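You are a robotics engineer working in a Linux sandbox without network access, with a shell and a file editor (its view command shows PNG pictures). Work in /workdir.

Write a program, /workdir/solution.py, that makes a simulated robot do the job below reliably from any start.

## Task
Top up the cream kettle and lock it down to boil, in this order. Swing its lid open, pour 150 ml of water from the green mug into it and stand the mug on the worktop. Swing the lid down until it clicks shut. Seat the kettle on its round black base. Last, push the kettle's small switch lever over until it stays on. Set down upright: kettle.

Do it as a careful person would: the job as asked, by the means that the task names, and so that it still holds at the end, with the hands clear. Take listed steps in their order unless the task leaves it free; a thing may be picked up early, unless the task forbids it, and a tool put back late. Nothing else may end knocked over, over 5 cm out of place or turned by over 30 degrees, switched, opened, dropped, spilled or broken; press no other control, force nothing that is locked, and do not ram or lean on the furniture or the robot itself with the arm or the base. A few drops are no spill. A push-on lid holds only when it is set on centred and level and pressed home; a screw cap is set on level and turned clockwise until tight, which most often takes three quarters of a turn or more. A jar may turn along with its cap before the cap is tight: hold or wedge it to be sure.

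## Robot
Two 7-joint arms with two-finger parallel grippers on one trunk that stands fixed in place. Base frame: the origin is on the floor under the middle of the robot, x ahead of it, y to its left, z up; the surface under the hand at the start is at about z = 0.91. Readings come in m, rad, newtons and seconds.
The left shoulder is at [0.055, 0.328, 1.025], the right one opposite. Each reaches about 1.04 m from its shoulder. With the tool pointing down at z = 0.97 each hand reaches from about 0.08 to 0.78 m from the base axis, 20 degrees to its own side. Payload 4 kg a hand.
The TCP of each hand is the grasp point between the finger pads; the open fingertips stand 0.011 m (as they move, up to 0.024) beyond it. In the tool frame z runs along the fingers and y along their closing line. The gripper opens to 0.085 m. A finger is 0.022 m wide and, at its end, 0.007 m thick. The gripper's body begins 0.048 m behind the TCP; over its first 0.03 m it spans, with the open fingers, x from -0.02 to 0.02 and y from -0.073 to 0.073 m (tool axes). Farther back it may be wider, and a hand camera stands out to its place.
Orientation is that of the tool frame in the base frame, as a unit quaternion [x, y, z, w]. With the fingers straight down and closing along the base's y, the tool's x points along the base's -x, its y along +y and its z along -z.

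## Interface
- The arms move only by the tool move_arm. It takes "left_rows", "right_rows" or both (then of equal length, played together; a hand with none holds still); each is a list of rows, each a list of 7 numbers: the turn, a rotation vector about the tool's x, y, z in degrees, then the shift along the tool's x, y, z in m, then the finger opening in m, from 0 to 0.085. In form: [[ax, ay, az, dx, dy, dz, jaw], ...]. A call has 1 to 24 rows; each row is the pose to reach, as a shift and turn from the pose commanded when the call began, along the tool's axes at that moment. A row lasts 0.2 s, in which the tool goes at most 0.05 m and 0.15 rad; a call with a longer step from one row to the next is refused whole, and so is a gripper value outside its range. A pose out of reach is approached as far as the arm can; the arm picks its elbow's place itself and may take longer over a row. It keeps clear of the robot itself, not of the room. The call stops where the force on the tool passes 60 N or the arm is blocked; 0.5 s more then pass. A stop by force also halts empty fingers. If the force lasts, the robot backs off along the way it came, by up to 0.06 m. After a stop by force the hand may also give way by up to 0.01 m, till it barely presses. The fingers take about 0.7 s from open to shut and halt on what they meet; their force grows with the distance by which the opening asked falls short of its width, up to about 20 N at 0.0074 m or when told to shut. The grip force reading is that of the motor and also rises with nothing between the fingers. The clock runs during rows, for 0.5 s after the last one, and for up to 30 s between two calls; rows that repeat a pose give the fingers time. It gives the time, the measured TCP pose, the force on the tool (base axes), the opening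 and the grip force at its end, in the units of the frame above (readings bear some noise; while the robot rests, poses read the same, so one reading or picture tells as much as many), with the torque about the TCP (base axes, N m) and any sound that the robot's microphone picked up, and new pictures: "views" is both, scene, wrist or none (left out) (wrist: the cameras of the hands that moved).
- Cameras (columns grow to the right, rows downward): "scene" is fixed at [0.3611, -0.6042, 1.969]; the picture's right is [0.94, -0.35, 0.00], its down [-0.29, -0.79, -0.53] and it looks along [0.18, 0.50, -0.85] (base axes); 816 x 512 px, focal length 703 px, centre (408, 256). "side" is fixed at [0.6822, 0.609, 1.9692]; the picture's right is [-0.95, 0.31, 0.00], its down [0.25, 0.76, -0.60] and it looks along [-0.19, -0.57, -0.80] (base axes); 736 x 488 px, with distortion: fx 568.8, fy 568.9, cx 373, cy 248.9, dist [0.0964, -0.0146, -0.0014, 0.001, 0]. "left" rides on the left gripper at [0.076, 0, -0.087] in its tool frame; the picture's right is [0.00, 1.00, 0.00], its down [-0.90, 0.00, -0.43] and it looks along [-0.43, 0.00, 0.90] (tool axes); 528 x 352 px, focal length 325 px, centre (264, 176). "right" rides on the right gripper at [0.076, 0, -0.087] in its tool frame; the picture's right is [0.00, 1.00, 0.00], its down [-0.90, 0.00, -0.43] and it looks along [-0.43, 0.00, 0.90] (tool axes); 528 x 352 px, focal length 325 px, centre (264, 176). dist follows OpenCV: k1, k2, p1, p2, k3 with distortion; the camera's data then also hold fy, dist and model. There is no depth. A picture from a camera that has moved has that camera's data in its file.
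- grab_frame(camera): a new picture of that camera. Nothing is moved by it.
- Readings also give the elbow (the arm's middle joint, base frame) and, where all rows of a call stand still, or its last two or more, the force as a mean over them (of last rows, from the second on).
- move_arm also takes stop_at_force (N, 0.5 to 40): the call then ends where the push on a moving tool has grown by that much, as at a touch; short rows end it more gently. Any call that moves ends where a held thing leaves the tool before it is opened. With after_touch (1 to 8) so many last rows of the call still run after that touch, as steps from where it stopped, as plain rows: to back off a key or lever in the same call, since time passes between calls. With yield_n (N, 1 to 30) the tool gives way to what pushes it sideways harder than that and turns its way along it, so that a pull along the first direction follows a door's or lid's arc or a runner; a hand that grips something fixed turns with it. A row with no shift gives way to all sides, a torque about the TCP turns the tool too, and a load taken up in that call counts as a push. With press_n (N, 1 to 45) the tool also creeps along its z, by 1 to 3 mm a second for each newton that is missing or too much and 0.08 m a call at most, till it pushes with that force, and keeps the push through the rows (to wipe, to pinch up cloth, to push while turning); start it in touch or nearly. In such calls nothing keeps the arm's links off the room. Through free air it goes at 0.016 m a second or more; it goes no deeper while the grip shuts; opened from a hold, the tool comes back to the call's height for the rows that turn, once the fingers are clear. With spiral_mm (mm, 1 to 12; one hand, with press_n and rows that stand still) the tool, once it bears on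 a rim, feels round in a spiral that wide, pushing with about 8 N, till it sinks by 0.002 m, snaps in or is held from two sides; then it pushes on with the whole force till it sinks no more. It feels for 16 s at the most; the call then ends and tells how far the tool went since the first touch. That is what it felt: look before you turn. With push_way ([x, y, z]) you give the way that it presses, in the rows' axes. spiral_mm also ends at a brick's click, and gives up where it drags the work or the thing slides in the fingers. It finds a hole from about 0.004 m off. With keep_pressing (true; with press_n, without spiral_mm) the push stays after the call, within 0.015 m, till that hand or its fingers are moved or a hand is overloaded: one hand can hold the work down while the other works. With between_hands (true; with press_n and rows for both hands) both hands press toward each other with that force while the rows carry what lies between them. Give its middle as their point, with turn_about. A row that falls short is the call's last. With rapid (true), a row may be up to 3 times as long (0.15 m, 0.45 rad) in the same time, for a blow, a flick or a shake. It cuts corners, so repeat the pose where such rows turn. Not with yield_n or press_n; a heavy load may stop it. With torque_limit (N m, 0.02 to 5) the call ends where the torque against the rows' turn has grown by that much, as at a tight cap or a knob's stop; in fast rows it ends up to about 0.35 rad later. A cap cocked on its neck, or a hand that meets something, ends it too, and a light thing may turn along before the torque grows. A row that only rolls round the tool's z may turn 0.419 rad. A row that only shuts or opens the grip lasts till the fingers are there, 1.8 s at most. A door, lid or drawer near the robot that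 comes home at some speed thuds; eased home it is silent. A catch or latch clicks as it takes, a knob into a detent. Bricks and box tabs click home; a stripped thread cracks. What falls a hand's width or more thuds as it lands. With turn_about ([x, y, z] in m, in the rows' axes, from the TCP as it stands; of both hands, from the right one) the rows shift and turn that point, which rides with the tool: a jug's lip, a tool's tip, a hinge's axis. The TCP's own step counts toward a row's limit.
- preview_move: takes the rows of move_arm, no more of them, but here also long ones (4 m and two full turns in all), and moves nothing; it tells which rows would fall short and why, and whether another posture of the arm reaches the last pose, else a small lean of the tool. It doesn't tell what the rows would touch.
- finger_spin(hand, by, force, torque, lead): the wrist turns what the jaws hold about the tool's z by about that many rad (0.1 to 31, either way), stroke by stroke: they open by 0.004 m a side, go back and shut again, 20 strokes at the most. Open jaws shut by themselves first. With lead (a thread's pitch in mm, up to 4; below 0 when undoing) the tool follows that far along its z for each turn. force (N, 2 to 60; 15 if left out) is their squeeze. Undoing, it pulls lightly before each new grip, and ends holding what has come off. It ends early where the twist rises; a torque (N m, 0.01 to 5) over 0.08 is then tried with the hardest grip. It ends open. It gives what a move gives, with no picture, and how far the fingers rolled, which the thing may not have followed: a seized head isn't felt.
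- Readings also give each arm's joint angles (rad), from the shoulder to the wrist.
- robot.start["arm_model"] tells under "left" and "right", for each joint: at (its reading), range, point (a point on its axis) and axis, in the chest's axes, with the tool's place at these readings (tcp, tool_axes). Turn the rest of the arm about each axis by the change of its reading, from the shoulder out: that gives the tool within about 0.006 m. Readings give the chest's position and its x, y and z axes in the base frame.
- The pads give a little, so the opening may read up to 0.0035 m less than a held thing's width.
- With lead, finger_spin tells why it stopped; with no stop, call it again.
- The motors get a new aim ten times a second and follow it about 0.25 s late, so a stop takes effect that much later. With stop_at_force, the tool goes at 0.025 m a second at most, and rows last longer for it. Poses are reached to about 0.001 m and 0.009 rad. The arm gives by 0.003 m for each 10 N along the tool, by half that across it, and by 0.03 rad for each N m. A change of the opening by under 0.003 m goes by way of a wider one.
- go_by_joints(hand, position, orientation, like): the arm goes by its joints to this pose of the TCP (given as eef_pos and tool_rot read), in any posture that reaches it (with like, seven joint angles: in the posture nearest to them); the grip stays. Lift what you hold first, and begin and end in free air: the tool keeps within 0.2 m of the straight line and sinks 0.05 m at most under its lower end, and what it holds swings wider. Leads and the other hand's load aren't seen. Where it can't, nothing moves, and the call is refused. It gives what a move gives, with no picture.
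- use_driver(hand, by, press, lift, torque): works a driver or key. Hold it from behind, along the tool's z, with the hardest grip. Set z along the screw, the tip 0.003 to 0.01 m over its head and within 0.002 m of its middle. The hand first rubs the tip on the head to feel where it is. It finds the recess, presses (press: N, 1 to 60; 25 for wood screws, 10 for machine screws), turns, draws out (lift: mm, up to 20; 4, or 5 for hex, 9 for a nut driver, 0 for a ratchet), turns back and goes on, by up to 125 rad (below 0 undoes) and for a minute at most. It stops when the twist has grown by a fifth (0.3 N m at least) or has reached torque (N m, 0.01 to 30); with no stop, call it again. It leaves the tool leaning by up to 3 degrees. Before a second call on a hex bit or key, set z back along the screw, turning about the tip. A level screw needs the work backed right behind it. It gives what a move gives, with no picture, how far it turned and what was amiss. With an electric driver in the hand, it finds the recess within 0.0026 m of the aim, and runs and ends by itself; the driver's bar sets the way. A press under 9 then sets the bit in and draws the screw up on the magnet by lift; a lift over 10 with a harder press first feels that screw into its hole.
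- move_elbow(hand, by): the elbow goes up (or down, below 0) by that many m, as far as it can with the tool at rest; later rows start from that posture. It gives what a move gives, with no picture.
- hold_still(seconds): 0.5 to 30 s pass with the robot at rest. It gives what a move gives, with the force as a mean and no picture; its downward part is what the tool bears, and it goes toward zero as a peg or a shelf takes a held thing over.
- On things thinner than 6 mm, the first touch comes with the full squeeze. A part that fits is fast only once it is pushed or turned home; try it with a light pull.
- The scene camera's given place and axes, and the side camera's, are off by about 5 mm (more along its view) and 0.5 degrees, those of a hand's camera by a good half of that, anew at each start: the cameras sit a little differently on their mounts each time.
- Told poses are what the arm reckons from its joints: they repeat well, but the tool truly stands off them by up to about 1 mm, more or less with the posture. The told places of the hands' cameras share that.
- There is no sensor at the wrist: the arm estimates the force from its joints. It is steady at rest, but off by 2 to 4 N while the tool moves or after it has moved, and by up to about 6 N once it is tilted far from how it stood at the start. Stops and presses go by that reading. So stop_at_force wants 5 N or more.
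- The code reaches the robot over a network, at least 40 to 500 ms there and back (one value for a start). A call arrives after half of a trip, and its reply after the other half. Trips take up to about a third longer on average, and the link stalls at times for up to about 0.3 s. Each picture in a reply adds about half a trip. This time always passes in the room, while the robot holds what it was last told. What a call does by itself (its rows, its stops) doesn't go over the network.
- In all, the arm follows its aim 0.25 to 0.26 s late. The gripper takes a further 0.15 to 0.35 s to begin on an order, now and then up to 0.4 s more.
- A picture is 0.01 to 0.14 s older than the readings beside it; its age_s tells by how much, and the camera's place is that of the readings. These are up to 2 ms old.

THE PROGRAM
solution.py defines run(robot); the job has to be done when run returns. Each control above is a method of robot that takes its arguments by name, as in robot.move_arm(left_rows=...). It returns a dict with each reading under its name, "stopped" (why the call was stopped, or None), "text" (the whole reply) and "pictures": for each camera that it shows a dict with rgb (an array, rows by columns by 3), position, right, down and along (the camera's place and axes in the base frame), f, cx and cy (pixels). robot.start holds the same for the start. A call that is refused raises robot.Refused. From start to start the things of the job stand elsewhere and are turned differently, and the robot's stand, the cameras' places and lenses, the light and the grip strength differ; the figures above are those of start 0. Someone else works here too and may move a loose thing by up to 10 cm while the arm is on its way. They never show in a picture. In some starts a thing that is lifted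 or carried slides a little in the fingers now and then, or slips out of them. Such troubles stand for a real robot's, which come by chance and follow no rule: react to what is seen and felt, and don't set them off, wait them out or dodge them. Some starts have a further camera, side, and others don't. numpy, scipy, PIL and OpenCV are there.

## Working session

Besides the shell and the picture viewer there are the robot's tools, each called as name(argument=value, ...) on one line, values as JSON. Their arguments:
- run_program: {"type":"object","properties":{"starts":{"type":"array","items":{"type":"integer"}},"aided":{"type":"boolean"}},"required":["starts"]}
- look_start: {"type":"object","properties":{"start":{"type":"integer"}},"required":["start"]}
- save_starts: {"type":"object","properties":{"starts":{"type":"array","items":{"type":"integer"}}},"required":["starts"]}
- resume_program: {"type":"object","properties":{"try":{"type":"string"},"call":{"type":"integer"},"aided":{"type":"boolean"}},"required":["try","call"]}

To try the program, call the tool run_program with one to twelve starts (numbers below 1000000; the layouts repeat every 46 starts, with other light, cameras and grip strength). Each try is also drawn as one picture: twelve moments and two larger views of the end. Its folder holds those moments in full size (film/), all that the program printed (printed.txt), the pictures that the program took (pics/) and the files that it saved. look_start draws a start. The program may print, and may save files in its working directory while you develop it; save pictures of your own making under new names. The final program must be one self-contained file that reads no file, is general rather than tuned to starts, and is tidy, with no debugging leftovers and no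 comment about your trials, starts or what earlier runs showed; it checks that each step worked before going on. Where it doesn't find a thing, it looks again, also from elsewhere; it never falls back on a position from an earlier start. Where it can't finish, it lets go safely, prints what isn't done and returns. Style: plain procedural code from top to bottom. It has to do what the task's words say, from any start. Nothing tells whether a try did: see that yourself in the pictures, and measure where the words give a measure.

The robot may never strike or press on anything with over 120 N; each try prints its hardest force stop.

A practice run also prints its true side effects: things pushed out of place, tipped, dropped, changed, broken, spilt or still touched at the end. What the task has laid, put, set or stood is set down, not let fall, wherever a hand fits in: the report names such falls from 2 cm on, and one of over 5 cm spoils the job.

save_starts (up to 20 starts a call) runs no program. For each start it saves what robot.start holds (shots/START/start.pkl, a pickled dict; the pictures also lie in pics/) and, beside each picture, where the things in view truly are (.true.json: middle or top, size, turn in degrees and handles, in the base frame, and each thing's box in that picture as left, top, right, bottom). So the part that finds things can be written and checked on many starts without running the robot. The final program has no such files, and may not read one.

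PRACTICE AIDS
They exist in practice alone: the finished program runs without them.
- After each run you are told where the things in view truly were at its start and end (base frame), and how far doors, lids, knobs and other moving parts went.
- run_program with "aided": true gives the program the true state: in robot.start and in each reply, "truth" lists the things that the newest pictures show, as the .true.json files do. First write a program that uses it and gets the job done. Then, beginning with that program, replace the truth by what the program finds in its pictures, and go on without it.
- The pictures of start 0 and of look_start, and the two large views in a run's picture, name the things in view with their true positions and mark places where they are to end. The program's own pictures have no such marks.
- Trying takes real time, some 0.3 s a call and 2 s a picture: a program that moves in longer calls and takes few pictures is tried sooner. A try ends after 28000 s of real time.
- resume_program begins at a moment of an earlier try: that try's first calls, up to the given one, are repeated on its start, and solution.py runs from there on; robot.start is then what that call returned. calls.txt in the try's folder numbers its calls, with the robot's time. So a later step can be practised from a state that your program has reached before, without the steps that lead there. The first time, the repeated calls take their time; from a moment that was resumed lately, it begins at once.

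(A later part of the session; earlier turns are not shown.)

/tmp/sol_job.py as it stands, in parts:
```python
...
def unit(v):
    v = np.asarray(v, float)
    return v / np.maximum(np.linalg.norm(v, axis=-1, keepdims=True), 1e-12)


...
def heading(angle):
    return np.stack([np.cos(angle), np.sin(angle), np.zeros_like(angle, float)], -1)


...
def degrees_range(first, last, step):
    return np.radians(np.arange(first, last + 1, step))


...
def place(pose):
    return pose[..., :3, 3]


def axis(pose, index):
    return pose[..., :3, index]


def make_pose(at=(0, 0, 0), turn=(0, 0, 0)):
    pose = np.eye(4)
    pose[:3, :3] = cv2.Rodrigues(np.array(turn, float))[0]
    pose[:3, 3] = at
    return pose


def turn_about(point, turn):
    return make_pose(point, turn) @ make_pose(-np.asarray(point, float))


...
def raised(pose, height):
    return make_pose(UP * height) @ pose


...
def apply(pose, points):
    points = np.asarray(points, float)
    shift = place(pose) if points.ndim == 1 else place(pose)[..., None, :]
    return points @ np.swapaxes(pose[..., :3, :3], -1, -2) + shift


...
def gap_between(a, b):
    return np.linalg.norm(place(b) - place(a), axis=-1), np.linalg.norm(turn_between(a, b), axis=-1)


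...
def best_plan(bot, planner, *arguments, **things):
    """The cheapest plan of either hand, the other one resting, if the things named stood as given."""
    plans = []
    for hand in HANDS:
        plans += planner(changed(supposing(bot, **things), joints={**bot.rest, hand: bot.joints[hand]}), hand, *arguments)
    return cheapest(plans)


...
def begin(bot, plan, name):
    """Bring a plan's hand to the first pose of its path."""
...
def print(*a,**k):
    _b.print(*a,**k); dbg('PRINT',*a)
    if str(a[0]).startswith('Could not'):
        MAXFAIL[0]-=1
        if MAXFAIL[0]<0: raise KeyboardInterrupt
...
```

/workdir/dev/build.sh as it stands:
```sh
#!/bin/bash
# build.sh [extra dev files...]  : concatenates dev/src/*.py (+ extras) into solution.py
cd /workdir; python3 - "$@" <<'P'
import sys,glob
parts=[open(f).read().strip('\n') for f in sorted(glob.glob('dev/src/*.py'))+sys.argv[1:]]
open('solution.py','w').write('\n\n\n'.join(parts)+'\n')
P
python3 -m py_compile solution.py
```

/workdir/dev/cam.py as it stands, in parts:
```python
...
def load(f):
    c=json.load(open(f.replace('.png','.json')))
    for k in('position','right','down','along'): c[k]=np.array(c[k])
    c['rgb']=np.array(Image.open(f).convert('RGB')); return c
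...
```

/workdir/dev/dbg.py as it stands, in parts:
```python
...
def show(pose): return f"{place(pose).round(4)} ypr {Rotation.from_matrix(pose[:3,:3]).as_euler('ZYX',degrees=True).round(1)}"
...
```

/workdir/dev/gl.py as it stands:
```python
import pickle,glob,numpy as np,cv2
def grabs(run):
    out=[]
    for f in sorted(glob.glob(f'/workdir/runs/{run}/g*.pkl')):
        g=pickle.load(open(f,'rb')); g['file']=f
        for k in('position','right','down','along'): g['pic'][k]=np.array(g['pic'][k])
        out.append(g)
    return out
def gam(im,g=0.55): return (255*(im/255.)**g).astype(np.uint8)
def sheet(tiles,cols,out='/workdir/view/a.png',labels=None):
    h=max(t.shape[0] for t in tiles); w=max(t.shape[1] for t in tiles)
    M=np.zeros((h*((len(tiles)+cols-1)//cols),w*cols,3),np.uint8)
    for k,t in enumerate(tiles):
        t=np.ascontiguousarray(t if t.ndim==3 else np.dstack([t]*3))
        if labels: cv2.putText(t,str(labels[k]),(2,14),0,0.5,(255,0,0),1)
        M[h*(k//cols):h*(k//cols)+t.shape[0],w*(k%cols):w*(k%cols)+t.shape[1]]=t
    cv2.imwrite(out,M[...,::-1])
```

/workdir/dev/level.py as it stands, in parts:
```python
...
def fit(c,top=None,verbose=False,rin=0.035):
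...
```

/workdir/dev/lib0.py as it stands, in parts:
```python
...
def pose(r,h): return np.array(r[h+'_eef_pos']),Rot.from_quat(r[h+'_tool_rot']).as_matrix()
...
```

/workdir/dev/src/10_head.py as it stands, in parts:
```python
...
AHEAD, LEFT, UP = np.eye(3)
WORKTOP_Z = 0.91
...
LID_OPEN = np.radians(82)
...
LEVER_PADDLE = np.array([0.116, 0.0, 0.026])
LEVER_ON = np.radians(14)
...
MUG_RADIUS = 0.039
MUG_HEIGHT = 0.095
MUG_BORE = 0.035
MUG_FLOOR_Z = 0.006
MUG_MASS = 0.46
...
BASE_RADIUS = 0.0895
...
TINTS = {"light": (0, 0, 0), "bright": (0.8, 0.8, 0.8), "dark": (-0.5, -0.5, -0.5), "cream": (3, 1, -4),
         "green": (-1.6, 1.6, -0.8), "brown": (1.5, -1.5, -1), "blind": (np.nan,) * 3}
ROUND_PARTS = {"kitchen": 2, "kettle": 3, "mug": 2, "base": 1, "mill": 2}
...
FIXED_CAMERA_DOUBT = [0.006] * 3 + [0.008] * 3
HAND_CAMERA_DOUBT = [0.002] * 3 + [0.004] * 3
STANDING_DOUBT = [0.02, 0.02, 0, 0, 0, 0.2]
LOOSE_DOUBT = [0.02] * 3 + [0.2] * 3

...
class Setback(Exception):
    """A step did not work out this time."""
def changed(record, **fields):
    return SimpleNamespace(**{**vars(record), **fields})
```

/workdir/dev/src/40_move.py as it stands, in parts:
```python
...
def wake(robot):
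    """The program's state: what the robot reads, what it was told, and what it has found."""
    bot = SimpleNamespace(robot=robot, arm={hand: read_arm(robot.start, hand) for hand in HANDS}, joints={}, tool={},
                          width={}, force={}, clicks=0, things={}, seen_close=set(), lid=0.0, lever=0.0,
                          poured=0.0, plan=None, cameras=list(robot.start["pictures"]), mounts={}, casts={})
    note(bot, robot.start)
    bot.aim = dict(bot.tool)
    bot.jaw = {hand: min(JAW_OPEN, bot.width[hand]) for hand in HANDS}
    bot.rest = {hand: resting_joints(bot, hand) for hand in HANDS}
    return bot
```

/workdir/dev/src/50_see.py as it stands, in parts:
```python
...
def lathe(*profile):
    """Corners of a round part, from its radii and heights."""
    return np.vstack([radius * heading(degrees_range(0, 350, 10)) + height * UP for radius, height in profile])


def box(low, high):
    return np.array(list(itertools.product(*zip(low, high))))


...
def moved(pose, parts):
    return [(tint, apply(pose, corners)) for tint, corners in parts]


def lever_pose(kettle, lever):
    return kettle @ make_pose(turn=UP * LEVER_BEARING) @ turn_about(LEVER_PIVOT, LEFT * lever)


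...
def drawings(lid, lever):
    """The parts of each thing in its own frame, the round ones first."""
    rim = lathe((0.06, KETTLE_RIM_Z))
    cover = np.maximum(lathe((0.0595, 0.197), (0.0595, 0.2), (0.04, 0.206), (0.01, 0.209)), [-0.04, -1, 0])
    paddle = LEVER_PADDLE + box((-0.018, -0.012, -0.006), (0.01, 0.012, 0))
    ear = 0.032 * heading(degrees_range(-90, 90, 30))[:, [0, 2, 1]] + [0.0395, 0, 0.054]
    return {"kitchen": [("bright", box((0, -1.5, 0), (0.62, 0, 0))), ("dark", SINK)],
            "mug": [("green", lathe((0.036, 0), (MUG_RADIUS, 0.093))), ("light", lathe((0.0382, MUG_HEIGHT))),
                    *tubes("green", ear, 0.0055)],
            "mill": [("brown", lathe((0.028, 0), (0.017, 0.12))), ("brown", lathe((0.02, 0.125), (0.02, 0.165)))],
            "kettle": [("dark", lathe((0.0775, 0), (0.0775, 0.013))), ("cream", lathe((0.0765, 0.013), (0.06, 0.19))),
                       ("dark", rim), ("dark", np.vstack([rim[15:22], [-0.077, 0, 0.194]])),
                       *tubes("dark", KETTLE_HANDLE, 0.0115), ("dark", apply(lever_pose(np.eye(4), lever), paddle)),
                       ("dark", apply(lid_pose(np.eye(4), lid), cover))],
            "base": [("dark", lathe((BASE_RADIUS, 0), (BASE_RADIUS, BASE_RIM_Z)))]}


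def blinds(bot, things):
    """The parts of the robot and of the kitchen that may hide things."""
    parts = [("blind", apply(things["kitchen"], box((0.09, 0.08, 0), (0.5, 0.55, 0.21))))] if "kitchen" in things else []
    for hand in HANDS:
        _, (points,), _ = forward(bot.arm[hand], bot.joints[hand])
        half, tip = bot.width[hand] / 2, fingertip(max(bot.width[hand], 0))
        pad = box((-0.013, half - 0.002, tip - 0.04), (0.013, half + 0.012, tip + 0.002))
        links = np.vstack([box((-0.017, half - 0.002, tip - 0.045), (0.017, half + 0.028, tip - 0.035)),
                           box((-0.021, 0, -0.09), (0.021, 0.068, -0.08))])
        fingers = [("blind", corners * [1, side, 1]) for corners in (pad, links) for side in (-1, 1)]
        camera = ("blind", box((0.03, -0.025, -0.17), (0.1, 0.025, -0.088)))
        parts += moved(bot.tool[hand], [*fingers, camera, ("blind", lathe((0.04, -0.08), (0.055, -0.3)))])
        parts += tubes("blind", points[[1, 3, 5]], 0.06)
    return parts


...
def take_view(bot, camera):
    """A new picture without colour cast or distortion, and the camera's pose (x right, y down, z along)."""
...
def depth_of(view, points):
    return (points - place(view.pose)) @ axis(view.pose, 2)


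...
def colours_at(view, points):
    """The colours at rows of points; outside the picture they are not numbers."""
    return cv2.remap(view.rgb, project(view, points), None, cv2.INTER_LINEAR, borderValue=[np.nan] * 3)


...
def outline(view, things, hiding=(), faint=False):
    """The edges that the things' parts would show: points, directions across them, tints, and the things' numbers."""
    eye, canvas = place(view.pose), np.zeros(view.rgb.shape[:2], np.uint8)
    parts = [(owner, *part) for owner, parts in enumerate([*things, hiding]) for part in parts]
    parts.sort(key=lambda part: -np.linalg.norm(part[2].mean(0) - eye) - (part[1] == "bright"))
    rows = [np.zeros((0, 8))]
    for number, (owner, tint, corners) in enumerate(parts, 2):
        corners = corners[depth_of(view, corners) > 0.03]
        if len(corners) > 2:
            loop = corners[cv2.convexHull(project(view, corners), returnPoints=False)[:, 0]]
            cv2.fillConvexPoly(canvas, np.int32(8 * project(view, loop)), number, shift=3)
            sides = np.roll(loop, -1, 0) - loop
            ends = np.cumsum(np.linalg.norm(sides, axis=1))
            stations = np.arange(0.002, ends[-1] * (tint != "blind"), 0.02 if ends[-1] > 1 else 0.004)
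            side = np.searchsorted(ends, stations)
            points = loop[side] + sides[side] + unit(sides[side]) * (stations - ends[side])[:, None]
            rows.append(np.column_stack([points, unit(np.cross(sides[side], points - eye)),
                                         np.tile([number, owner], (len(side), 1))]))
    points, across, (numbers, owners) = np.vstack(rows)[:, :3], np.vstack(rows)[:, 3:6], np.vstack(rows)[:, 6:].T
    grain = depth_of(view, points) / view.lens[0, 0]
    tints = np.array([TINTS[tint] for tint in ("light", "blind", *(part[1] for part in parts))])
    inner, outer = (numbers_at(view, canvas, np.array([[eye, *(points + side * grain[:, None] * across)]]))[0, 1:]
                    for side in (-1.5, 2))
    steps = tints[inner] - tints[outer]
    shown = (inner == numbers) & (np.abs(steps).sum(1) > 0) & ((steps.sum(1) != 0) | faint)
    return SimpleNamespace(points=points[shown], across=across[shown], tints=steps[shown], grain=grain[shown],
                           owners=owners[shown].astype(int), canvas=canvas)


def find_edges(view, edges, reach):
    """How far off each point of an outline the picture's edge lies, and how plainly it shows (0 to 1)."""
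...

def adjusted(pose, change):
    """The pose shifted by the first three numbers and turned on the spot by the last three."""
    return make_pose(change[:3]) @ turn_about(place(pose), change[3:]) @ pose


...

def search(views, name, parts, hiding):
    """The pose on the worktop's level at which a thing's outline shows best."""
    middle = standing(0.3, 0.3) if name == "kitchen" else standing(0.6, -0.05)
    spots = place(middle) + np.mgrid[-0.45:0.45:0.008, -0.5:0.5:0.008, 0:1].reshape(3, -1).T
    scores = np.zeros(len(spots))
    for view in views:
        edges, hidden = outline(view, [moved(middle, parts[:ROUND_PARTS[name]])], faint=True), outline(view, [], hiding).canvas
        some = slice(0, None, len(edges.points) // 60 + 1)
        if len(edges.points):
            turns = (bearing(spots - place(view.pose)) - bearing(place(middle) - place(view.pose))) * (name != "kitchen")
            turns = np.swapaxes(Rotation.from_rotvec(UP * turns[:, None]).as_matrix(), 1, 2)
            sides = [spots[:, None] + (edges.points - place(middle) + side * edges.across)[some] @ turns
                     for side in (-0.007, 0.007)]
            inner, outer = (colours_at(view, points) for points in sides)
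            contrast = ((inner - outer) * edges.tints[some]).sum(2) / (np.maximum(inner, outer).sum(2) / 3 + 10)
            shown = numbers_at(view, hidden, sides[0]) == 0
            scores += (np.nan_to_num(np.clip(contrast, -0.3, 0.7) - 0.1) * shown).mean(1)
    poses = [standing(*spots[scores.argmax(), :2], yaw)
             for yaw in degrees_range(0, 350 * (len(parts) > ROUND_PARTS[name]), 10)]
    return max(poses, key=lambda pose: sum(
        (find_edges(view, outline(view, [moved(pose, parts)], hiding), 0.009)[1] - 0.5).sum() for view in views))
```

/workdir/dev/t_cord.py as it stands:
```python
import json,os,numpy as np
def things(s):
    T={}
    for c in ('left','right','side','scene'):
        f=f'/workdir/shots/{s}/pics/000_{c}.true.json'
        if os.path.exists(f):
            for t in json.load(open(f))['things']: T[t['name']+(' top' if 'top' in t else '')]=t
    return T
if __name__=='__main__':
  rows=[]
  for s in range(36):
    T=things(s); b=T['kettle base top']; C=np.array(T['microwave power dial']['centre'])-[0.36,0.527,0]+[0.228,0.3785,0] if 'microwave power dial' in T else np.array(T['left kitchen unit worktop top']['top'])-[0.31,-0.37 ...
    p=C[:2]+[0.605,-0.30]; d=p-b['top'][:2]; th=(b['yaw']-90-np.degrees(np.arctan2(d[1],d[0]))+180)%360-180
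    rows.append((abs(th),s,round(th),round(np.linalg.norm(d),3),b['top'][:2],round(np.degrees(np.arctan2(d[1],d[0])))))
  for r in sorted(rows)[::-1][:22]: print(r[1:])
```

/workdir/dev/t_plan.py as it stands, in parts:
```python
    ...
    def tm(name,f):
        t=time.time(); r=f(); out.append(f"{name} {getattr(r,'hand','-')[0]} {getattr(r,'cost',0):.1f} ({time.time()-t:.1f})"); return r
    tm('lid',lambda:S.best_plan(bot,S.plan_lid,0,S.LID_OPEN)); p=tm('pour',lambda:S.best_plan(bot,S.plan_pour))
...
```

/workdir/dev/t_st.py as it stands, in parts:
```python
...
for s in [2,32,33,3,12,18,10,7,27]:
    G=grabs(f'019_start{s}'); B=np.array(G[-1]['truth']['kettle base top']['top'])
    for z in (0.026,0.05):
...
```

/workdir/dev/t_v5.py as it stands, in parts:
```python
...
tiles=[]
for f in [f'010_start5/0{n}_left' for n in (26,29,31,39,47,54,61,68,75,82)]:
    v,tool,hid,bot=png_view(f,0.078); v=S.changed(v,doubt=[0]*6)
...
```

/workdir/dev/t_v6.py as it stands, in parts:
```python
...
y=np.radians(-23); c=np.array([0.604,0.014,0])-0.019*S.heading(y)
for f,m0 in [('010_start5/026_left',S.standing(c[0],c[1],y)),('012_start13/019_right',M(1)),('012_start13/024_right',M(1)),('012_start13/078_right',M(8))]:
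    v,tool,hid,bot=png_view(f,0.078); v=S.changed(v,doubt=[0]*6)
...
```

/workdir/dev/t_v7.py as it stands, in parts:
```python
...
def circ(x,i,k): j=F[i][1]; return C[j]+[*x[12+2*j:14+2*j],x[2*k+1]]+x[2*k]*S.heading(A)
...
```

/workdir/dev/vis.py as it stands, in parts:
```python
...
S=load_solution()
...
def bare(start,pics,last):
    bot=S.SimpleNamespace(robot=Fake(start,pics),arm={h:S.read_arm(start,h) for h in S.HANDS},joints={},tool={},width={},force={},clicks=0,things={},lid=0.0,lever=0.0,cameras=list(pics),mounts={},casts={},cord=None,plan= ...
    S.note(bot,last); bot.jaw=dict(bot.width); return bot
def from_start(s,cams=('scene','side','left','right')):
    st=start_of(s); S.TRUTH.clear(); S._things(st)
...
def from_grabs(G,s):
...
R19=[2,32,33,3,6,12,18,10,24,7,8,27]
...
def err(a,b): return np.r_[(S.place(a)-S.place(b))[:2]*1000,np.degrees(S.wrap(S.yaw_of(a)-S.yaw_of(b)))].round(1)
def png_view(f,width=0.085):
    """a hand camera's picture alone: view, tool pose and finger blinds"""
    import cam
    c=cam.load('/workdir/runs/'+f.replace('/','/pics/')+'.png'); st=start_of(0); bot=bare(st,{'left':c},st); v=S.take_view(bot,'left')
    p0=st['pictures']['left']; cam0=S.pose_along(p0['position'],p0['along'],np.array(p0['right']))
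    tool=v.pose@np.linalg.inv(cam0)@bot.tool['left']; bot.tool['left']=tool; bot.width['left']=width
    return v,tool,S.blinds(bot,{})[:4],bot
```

View /workdir/view/a.png

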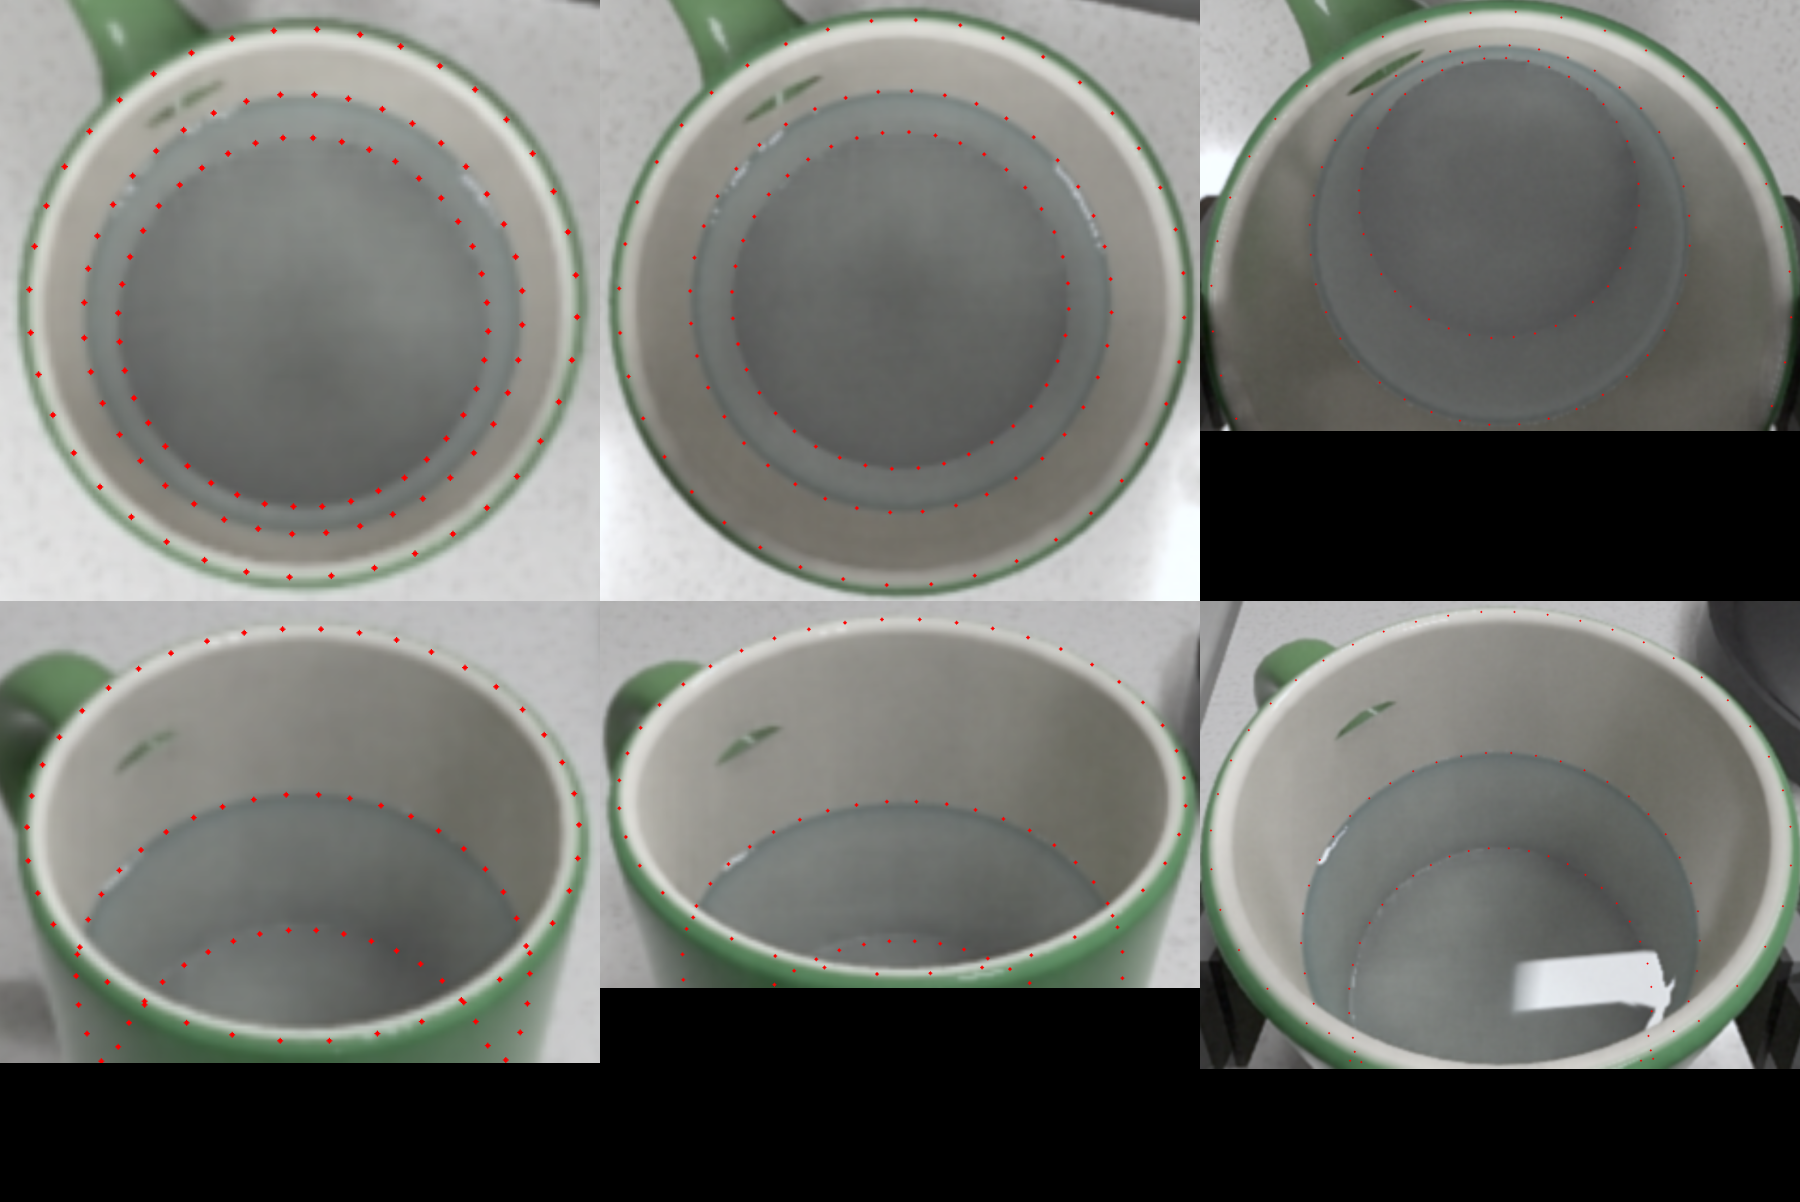

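```bash
cd /workdir/dev; cat > t_v8.py <<'E'
from vis import *
import level,cam
from scipy.optimize import least_squares
A=S.degrees_range(0,357,3)
def pr(v,P): r=(P-S.place(v.pose))@v.pose[:3,:3]@v.lens.T; return r[:,:2]/r[:,2:]
def fitc(v,circ,x,tint,reaches,top=None):
    eye=S.place(v.pose)
    for reach in reaches:
        P=circ(x); ac=S.unit(np.cross(np.roll(P,-1,0)-np.roll(P,1,0),eye-P)); ok=np.ones(len(P),bool)
        if top is not None: X=eye+(P-eye)*((top[2]-eye[2])/(P-eye)[:,2])[:,None]; ok=np.linalg.norm(X-top,axis=1)<0.033
        e=S.SimpleNamespace(points=P[ok],across=ac[ok],tints=np.tile(tint,(ok.sum(),1)),grain=S.depth_of(v,P[ok])/325)
        o,pl=S.find_edges(v,e,reach); q=pr(v,e.points+o[:,None]*e.across); n=S.unit(pr(v,e.points+0.002*e.across)-pr(v,e.points))
        r=least_squares(lambda x:((pr(v,circ(x)[ok])-q)*n).sum(1)*pl,x,loss='cauchy',f_scale=reach*400,x_scale='jac'); x=r.x
    return x,np.median(abs(r.fun)[pl>.5]).round(2),pl.sum().round()
for tint in[(1.6,-1.6,.8),(4,-6,2)]:
  for f in [f'010_start5/0{n}_left' for n in (26,29,30,31,39,47,54,61,68,75,82)]+['012_start13/078_right']:
    v,tool,hid,bot=png_view(f,0.078)
    p,z,*_=level.fit(cam.load('/workdir/runs/'+f.replace('/','/pics/')+'.png'))
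    if '078' in f: p[:3]=[0.53,0.178,1.0107]; z=-0.035
    rim=lambda x,r=0.0383,z=0:S.apply(S.make_pose(x[:3],[*x[3:],0]),r*S.heading(A)+[0,0,z])
    x,*e=fitc(v,rim,np.r_[p[:3],0,0],tint,(0.002,0.0015,0.001,0.001))
    def wat(w): P=rim(x,*w); ax=S.make_pose(turn=[*x[3:],0])[:3,2]; return P-np.outer((P[:,2]-P[:,2].mean())/ax[2],ax)
    w,*e2=fitc(v,wat,np.r_[0.035,z*0.95],(-2.5,-.5,1.5),(0.006,0.004,0.003,0.002,0.001),x[:3])
    Rr=S.axis(v.pose,0); t=np.r_[x[3:],0]
    print(f[-9:],x[:3],'tilt about right, fwd',np.degrees([t@Rr,t@np.cross(S.UP,Rr)]).round(1),*e,'water r,z',w*1000,*e2)
E
python3 t_v8.py
```

```text
/026_left [0.59   0.0222 1.0082] tilt about right, fwd [ 0.7 -0.2] 0.25 62.0 water r,z [ 35.2948 -35.7484] 0.19 63.0
/029_left [0.5893 0.0228 1.0088] tilt about right, fwd [0.6 0.1] 0.25 64.0 water r,z [ 35.2405 -35.3155] 0.23 61.0
/030_left [ 0.5948 -0.1465  1.2265] tilt about right, fwd [ 1.  -0.6] 0.17 97.0 water r,z [ 33.2954 -33.2763] 0.56 55.0
/031_left [ 0.5963 -0.1769  1.2283] tilt about right, fwd [ 1.1 -0.8] 0.16 97.0 water r,z [ 35.343  -36.3571] 0.72 66.0
/039_left [ 0.5958 -0.1767  1.2285] tilt about right, fwd [ 1.3 -0.7] 0.18 97.0 water r,z [ 35.6777 -36.664 ] 0.16 62.0
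/047_left [ 0.5957 -0.1763  1.2286] tilt about right, fwd [ 1.6 -0.6] 0.14 96.0 water r,z [ 35.7068 -42.2669] 0.21 61.0
/054_left [ 0.5953 -0.1767  1.228 ] tilt about right, fwd [ 2.6 -0.9] 0.18 96.0 water r,z [ 36.0439 -58.1432] 0.36 54.0
/061_left [ 0.5971 -0.1775  1.2273] tilt about right, fwd [ 2.6 -2.1] 0.18 99.0 water r,z [ 36.3275 -66.5775] 0.31 47.0
/068_left [ 0.5971 -0.1777  1.228 ] tilt about right, fwd [ 3. -2.] 0.14 100.0 water r,z [ 36.8078 -74.7971] 0.42 43.0
/075_left [ 0.597  -0.1778  1.2276] tilt about right, fwd [ 2.9 -1.7] 0.18 100.0 water r,z [ 37.3522 -84.1085] 0.31 42.0
/082_left [ 0.5973 -0.1779  1.2278] tilt about right, fwd [ 3. -2.] 0.19 99.0 water r,z [ 37.0808 -89.7929] 0.41 41.0
078_right [0.5305 0.1781 1.0097] tilt about right, fwd [ 0.3 -0.5] 0.24 86.0 water r,z [ 35.2293 -35.5865] 0.16 70.0
/026_left [0.59   0.0221 1.0082] tilt about right, fwd [0.6 0.2] 0.24 59.0 water r,z [ 34.9526 -35.2115] 0.43 64.0
/029_left [0.5893 0.0228 1.0085] tilt about right, fwd [-0.2  0.1] 0.22 64.0 water r,z [ 34.9036 -34.0128] 0.22 61.0
/030_left [ 0.5948 -0.1465  1.2261] tilt about right, fwd [ 0.2 -0.4] 0.23 70.0 water r,z [ 33.0316 -32.0037] 0.66 57.0
/031_left [ 0.5963 -0.1769  1.228 ] tilt about right, fwd [-0.1 -0.6] 0.19 68.0 water r,z [ 34.6757 -34.4985] 0.77 66.0
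/039_left [ 0.5958 -0.1768  1.2282] tilt about right, fwd [ 0.5 -0.5] 0.15 77.0 water r,z [ 35.299  -35.3315] 0.15 61.0
/047_left [ 0.5957 -0.1764  1.2283] tilt about right, fwd [ 0.7 -0.4] 0.24 69.0 water r,z [ 35.0536 -40.3045] 0.19 62.0
/054_left [ 0.5954 -0.1767  1.2277] tilt about right, fwd [ 1.9 -0.7] 0.24 70.0 water r,z [ 35.1453 -55.2869] 0.31 55.0
/061_left [ 0.597  -0.1776  1.227 ] tilt about right, fwd [ 1.7 -1.9] 0.23 74.0 water r,z [ 35.0909 -62.6683] 0.24 51.0
/068_left [ 0.5971 -0.1778  1.2276] tilt about right, fwd [ 2.  -1.9] 0.24 77.0 water r,z [ 35.4247 -70.0587] 0.38 48.0
/075_left [ 0.5969 -0.1779  1.2273] tilt about right, fwd [ 2.  -1.4] 0.21 76.0 water r,z [ 35.27   -77.9871] 0.3 50.0
/082_left [ 0.5973 -0.1779  1.2274] tilt about right, fwd [ 2.3 -1.8] 0.26 73.0 water r,z [ 35.5617 -84.6142] 0.33 46.0
078_right [0.5306 0.178  1.0095] tilt about right, fwd [-0.2 -0.3] 0.04 85.0 water r,z [ 35.0566 -34.8609] 0.16 70.0
```

```bash
cd /workdir/dev; python3 - <<'E'
import re
def sub(p,*pairs):
    p='/workdir/dev/src/'+p; s=open(p).read()
    for a,b in zip(pairs[::2],pairs[1::2]):
        assert s.count(a)==1,(p,a,s.count(a)); s=s.replace(a,b)
    open(p,'w').write(s)
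sub('50_see.py','''lathe((0.036, 0), (MUG_RADIUS, 0.093))), ("light", lathe((0.0382, MUG_HEIGHT))),''','''lathe((0.036, 0), (0.04, MUG_HEIGHT))), ("light", lathe(MUG_RIM)),''',
'for side in (-1.5, 2))','for side in (-0.6, 1.3))',
'''((steps.sum(1) != 0) | faint)''','''((steps != TINTS["cream"]).any(1) | faint)''',
'''    return max(poses, key=lambda pose: sum(
        (find_edges(view, outline(view, [moved(pose, parts)], hiding), 0.009)[1] - 0.5).sum() for view in views))
''','''    return max(poses, key=lambda pose: evidence(views, moved(pose, parts), hiding, 0.009))
''','''def adjusted(''','''def evidence(views, parts, others, reach):
    """The number of points of the parts' outlines that have an edge near them, less those that have none."""
    outlines = [(view, outline(view, [parts], others)) for view in views]
    return sum((2 * find_edges(view, edges, reach)[1] - 1)[edges.owners == 0].sum() for view, edges in outlines)


def adjusted(''')
open('/workdir/dev/src/50_see.py','a').write('''

# ---------------------------------------------------------------- finding things

def off_base(things):
    return np.linalg.norm((place(things["kettle"]) - place(things["base"]))[:2])


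def refit(bot, views, things, carried):
    """Fit the loose things at once and tell how the lid stands; gives the poses of those that the pictures bear out."""
    names, parts, hiding = list(things), drawings(bot.lid, bot.lever), blinds(bot)
    doubts = {name: CARRIED_DOUBT if name in carried else STANDING_DOUBT for name in names}
    if {"kettle", "base"} <= things.keys() - carried and off_base(things) < 2 * BASE_RADIUS:
        doubts["kettle"] = LOOSE_DOUBT
    poses, views, counts = fit(views, list(things.values()), [parts[name] for name in names], doubts.values(), hiding)
    if "kettle" in names and counts[names.index("kettle"), 0] > 80:
        *body, lid = moved(poses[names.index("kettle")], drawings(LID_OPEN, bot.lever)["kettle"])
        bot.lid = LID_OPEN * (evidence(views, [lid], body + hiding, 0.005) + 10 * np.sign(bot.lid - 0.1) > 0)
    return {name: pose for name, pose, (good, bad) in zip(names, poses, counts)
            if good > 1.5 * bad + (-10 if name in bot.things else 20)}


def observe(bot, **carried):
    """Take pictures, and find again what is no longer where it was; gives the poses, also of what is carried."""
    views = [take_view(bot, camera) for camera in bot.cameras]
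    if "kitchen" not in bot.things:
        bot.things = refit(bot, views, {"kitchen": search(bot, views, "kitchen", {})}, carried)
    known = {name: pose for name, pose in {**bot.things, **carried}.items() if name != "kitchen"}
    seen = known and refit(bot, views, known, carried)
    lost = [name for name in LOOSE_THINGS if name not in {**carried, **seen}]
    for name in lost:
        bot.things.pop(name, None)
        seen[name] = search(bot, views, name, {**carried, **seen})
    if lost:
        seen = refit(bot, views, seen, carried)
    bot.things.update({name: pose for name, pose in seen.items() if name not in carried})
    return seen


def missing(bot):
    return [name for name in ("kitchen", "kettle", "mug", "base") if name not in bot.things]


def survey(bot):
    """Find the things of the job, and look from other places for those that do not show."""
    observe(bot)
    for x, y in itertools.product((0.45, 0.7), (0.2, -0.25)):
        if missing(bot):
            with contextlib.suppress(Setback):
                begin(bot, best_plan(bot, plan_view, [x, y, WORKTOP_Z], 0.55), "worktop")
            observe(bot)
    if missing(bot):
        raise Setback("no " + " and no ".join(missing(bot)) + " is in sight")


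def look(bot, name, planned, **carried):
    """Make sure that a thing is still about where a plan has it."""
    seen = observe(bot, **carried)
    distance, angle = gap_between(planned, seen.get(name, np.eye(4)))
    if distance > 0.025 or angle > 0.25:
        raise Setback(f"the {name} is not where it was")
    return seen


def gauge(bot, hand, grip):
    """How the mug sits in the fingers, and how many millilitres it holds."""
    views = [changed(take_view(bot, hand), doubt=np.zeros(6))]
    mug, doubt = bot.tool[hand] @ np.linalg.inv(grip), LOOSE_DOUBT[:5] + [0]
    rim, water = [("rim", lathe(MUG_RIM))], [("water", lathe((MUG_BORE, 0)))]
    fits = [fit(views, [raised(mug, -sunk)], [rim], [doubt], (), (0.012, 0.008, 0.004, 0.002, 0.001)) for sunk in (0, 0.012)]
    (mug,), _, ((good, _),) = max(fits, key=lambda result: result[2][0, 0])
    if good < 15:
        raise Setback("the mug's rim does not show between the fingers")
    levels = [make_pose(apply(mug, UP * level)) for level in np.arange(MUG_FLOOR_Z, 0.085, 0.002)]
    surface = max(levels, key=lambda pose: evidence(views, moved(pose, water), (), 0.0012))
    (surface,), _, _ = fit(views, [surface], [water], [[0.01] * 3 + [0] * 3], (), (0.003, 0.002, 0.001))
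    level = place(np.linalg.inv(mug) @ surface)[2]
    return np.linalg.inv(mug) @ bot.tool[hand], 1e6 * np.pi * MUG_BORE ** 2 * (level - MUG_FLOOR_Z)


def lamp_is_lit(bot, hand):
    """Whether the hand's camera shows a bright dot on the lever's dark paddle."""
    paddle = LEVER_PADDLE + np.mgrid[-0.010:0.004:15j, -0.007:0.007:15j, 0:1].reshape(3, -1).T
    blue = colours_at(take_view(bot, hand), apply(lever_pose(bot.things["kettle"], LEVER_ON), paddle)[None])[0, :, 2]
    return blue.max() > 1.5 * np.median(blue) + 40
''')
sub('50_see.py','def blinds(bot, things):','def blinds(bot):','''    parts = [("blind", apply(things["kitchen"], box((0.09, 0.08, 0), (0.5, 0.55, 0.21))))] if "kitchen" in things else []
''','''    microwave = [("blind", box((0.09, 0.08, 0), (0.5, 0.55, 0.21)))]
    parts = moved(bot.things["kitchen"], microwave) if "kitchen" in bot.things else []
''','''def search(views, name, parts, hiding):
    """The pose on the worktop's level at which a thing's outline shows best."""
''','''def search(bot, views, name, others):
    """The pose on the worktop's level at which a thing's outline shows best, beside the other things."""
    parts, hiding = drawings(bot.lid, bot.lever)[name], blinds(bot)
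    for other, pose in others.items():
        hiding += [("blind", corners) for _, corners in moved(pose, drawings(bot.lid, bot.lever)[other])]
''')
sub('10_head.py','MUG_BORE = 0.035\nMUG_FLOOR_Z = 0.006','MUG_RIM = (0.0383, 0.0975)\nMUG_BORE = 0.0352\nMUG_FLOOR_Z = 0.011',
'''"brown": (1.5, -1.5, -1), "blind": (np.nan,) * 3}''','''"brown": (1.5, -1.5, -1), "rim": (4, -6, 2), "water": (-3.5, -0.7, 2.1),
         "blind": (np.nan,) * 3}
LOOSE_THINGS = ("mug", "mill", "kettle", "base")''','LOOSE_DOUBT =','CARRIED_DOUBT = [0.003] * 3 + [0.03] * 3\nLOOSE_DOUBT =',
'HAND_CAMERA_DOUBT = [0.002] * 3 + [0.004] * 3','HAND_CAMERA_DOUBT = [0.002] * 3 + [0.005] * 3')
sub('40_move.py','seen_close=set(), ','','mounts={}, ','')
E
cat > sub.py <<'E'
def sub(p,*pairs):
    p='/workdir/dev/src/'+p; s=open(p).read()
    for a,b in zip(pairs[::2],pairs[1::2]):
        assert s.count(a)==1,(p,a,s.count(a)); s=s.replace(a,b)
    open(p,'w').write(s)
def redef(p,name,text):
    import re
    p='/workdir/dev/src/'+p; s=open(p).read().rstrip('\n')+'\n\n\n'
    m=re.search(r'^def '+name+r'\(.*?\n\n\n',s,re.S|re.M); assert m,name
    open(p,'w').write((s[:m.start()]+(text.strip('\n')+'\n\n\n' if text else '')+s[m.end():]).rstrip('\n')+'\n')
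E
sed -i 's/S.blinds(bot,{})/S.blinds(bot)/' vis.py
cat > t_v1.py <<'E'
from vis import *
def rep(s,bot,T,t):
    E={n:err(bot.things[n],T[n]) for n in bot.things}
    bad=[n for n in T if n not in E or np.abs(E[n][:2]).max()>12 or (n in('kettle','mug') and abs(E[n][2])>6)]
    if bad or bot.lid: print(s,'lid',bot.lid,*[f'{n} {E.get(n)}' for n in bad],f'{time.time()-t:.1f}',flush=True)
    return [np.abs(E[n]) for n in('kettle','mug','base') if n not in bad]
for mode in sys.argv[1:]:
    print('--',mode); kind,*cams=mode.split(','); A=[]
    for s in R19 if kind=='rest' else range(36):
        bot,T=from_grabs([g for g in gl.grabs(f'019_start{s}')[:4] if g['cam'] in cams],s) if kind=='rest' else from_start(s,cams)
        t=time.time(); S.observe(bot); A+=rep(s,bot,T,t)
    print('mean abs',np.mean(A,0).round(1))
E
cat > t_v9.py <<'E'
from vis import *
rng=np.random.default_rng(0)
for f in [f'010_start5/0{n}_left' for n in (26,29,30,31,39,47,54,61,68,75,82)]+['012_start13/078_right','012_start13/024_right','012_start13/030_right','012_start13/092_right','012_start13/096_right']:
    v,tool,hid,bot=png_view(f,0.078)
    if '010' in f: bot.casts=png_view('010_start5/025_left')[3].casts
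    else: bot.casts=png_view('012_start13/009_right')[3].casts
    m=S.make_pose(S.place(tool)-[0,0,0.074 if f[-9:] in('024_right','030_right') else 0.06]); out=[]
    for k in range(5):
        mm=m if k==0 else S.make_pose(rng.normal(0,0.003,3)+[0,0,0.004])@S.turn_about(S.place(tool),rng.normal(0,0.05,3))@m
        try: g,w=S.gauge(bot,'left',np.linalg.inv(mm)@tool); M=tool@np.linalg.inv(g); out.append(f'{w:.0f} ({np.degrees(np.arccos(M[2,2])):.1f})')
        except S.Setback: out.append('none')
        if k==0: d=S.place(M)-S.place(m)
    print(f[-9:],d*1000,*out)
E
./build.sh dev/dbg.py; python3 t_v9.py & timeout 560 python3 t_v1.py rest,scene,left,right rest,left,right rest,scene start,scene,side; wait
```

```text
/026_left [  3.7611   0.0356 -12.7198] 199 (0.6) 199 (0.7) 200 (1.1) 200 (0.4) 198 (0.6)
/029_left [  3.3727  -0.1088 -12.1788] 201 (0.5) 200 (0.9) 200 (0.5) 200 (0.4) 200 (0.1)
/030_left [  2.9558  -0.6983 -11.9313] 197 (0.6) 198 (1.0) 197 (0.4) 198 (0.8) 198 (1.2)
/031_left [  2.8747  -0.8085 -11.9409] 200 (0.7) 200 (1.1) 200 (0.7) 199 (0.4) 200 (0.6)
/039_left [  3.1068  -0.9662 -11.9078] 199 (0.7) 200 (1.1) 200 (1.1) 199 (0.7) 199 (0.6)
/047_left [  3.4088  -1.3555 -11.9722] 177 (1.0) 177 (1.4) 178 (1.5) 177 (0.4) 177 (0.7)
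/054_left [  3.7547  -2.8633 -11.9433] 117 (2.1) 116 (2.0) 117 (2.1) 117 (2.7) 117 (1.9)
/061_left [  2.9822  -4.8448 -12.5939] 86 (2.4) 86 (2.4) 86 (2.4) 86 (2.6) 86 (2.6)
/068_left [  3.1716  -4.8564 -12.532 ] 57 (2.4) 57 (2.3) 57 (2.7) 57 (3.0) 57 (2.4)
/075_left [  3.2414  -4.567  -12.5495] 25 (2.1) 24 (1.6) 24 (1.9) 24 (2.6) 25 (2.8)
/082_left [  3.363   -5.4578 -12.4989] 3 (2.8) 2 (2.7) 3 (2.7) 2 (2.6) 2 (2.8)
078_right [ 2.0335 -1.0111  0.6491] 200 (0.2) 200 (0.3) 200 (0.4) 200 (0.3) 200 (0.3)
024_right [-0.52    0.8262  0.5286] 201 (1.1) 201 (2.5) 201 (0.6) 201 (6.8) 200 (0.9)
030_right [0.8991 0.4572 0.5122] 200 (1.0) 200 (0.7) 200 (0.4) 200 (1.0) 200 (1.5)
092_right [ 0.368  -2.2423  0.6914] 199 (0.3) 200 (0.5) 200 (0.4) 199 (0.2) 199 (0.3)
096_right [ 0.1908 -2.2469  0.7237] 199 (0.4) 199 (0.3) 199 (0.3) 199 (0.3) 200 (0.4)
-- rest,scene,left,right
mean abs [1.2 2.5 0.6]
-- rest,left,right
mean abs [1.5 2.8 0.6]
-- rest,scene
2 lid 0.0 kettle [-15.3  -6.3  -0.5] mug [-12.3   3.6  25.4] base [-13.9  -1.3   0.4] kitchen [-14.4  -6.   -0. ] mill [-13.2  -5.1  -1.4] 1.7
33 lid 0.0 kettle None 1.6
12 lid 0.0 kitchen [  6.8 -17.5   0.2] 1.5
7 lid 0.0 kettle [  4.6 -21.8  -1.1] mug [  4.7 -16.7   0.6] base [  5.8 -13.9   2.9] kitchen [  7. -19.   0.] mill [  7.3 -18.5   0.7] 1.5
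8 lid 0.0 kettle [-12.8  -4.8  -0.6] mug [-12.6  -2.4  -0.6] 1.5
mean abs [4.8 4.9 0.8]
-- start,scene,side
1 lid 1.4311699866353502 3.1
2 lid 0.0 mug [-4.8  3.1 55.7] 3.2
11 lid 0.0 mug [  -1.3   -5.8 -170.1] 3.0
14 lid 0.0 mug [  -3.4    7.4 -165.9] kitchen None mill None 3.0
21 lid 0.0 kitchen [  3.6 -23.2   0.1] 3.0
24 lid 0.0 kitchen [-0.1 17.   0.2] 3.1
29 lid 0.0 kitchen [-18.6  -2.1  -0.1] 3.1
30 lid 0.0 kitchen [  4.  -13.    0.1] 3.2
33 lid 0.0 mug None 3.0
34 lid 0.0 kitchen None 3.0
mean abs [2.7 2.5 0.7]
```

```bash
cd /workdir/dev; cat > t_c2.py <<'E'
from vis import *
tiles=[];lab=[]
for s in R19:
    G=gl.grabs(f'019_start{s}'); bot,T=from_grabs(G[:3],s); casts={}
    [S.take_view(bot,c) for c in bot.cameras]; casts=bot.casts
    for g in G[4:6]:
        bot,T=from_grabs([g],s); bot.casts=casts; v=S.take_view(bot,g['cam']); D=S.drawings(0,0)
        (b,),(v,),sc=S.fit([v],[T['base']],[D['base']],[S.STANDING_DOUBT],S.blinds(bot))
        P=S.place(b)+np.mgrid[0.13:-0.13:260j,0.13:-0.13:260j,0.02:1:1j][...,0].transpose(1,2,0)
        im=gl.gam(np.nan_to_num(S.colours_at(v,P)).clip(0,255),0.5); tiles.append(im); lab.append(f"{s} {np.degrees(np.arcsin(-v.pose[2,2])):.0f}")
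gl.sheet(tiles,6,labels=lab)
E
python3 t_c2.py; python3 t_cord.py | head -16
```

```text
(2, -177, np.float64(0.229), [0.772, 0.141], -45)
(32, -164, np.float64(0.17), [0.78, 0.102], -26)
(33, 163, np.float64(0.235), [0.799, 0.271], -55)
(3, 152, np.float64(0.252), [0.856, 0.246], -60)
(13, -149, np.float64(0.242), [0.642, 0.0], -5)
(6, 147, np.float64(0.183), [0.747, 0.201], -42)
(12, -144, np.float64(0.148), [0.903, 0.153], -57)
(24, 138, np.float64(0.215), [0.694, 0.08], -28)
(8, 132, np.float64(0.218), [0.739, 0.225], -64)
(7, -128, np.float64(0.232), [0.702, 0.124], -39)
(27, -104, np.float64(0.199), [0.729, 0.155], -39)
(23, -101, np.float64(0.27), [0.717, 0.192], -52)
(10, -96, np.float64(0.299), [0.695, 0.26], -37)
(34, 93, np.float64(0.215), [0.751, 0.093], -32)
(14, 92, np.float64(0.204), [0.782, 0.206], -60)
(1, 78, np.float64(0.173), [0.78, 0.168], -54)
```

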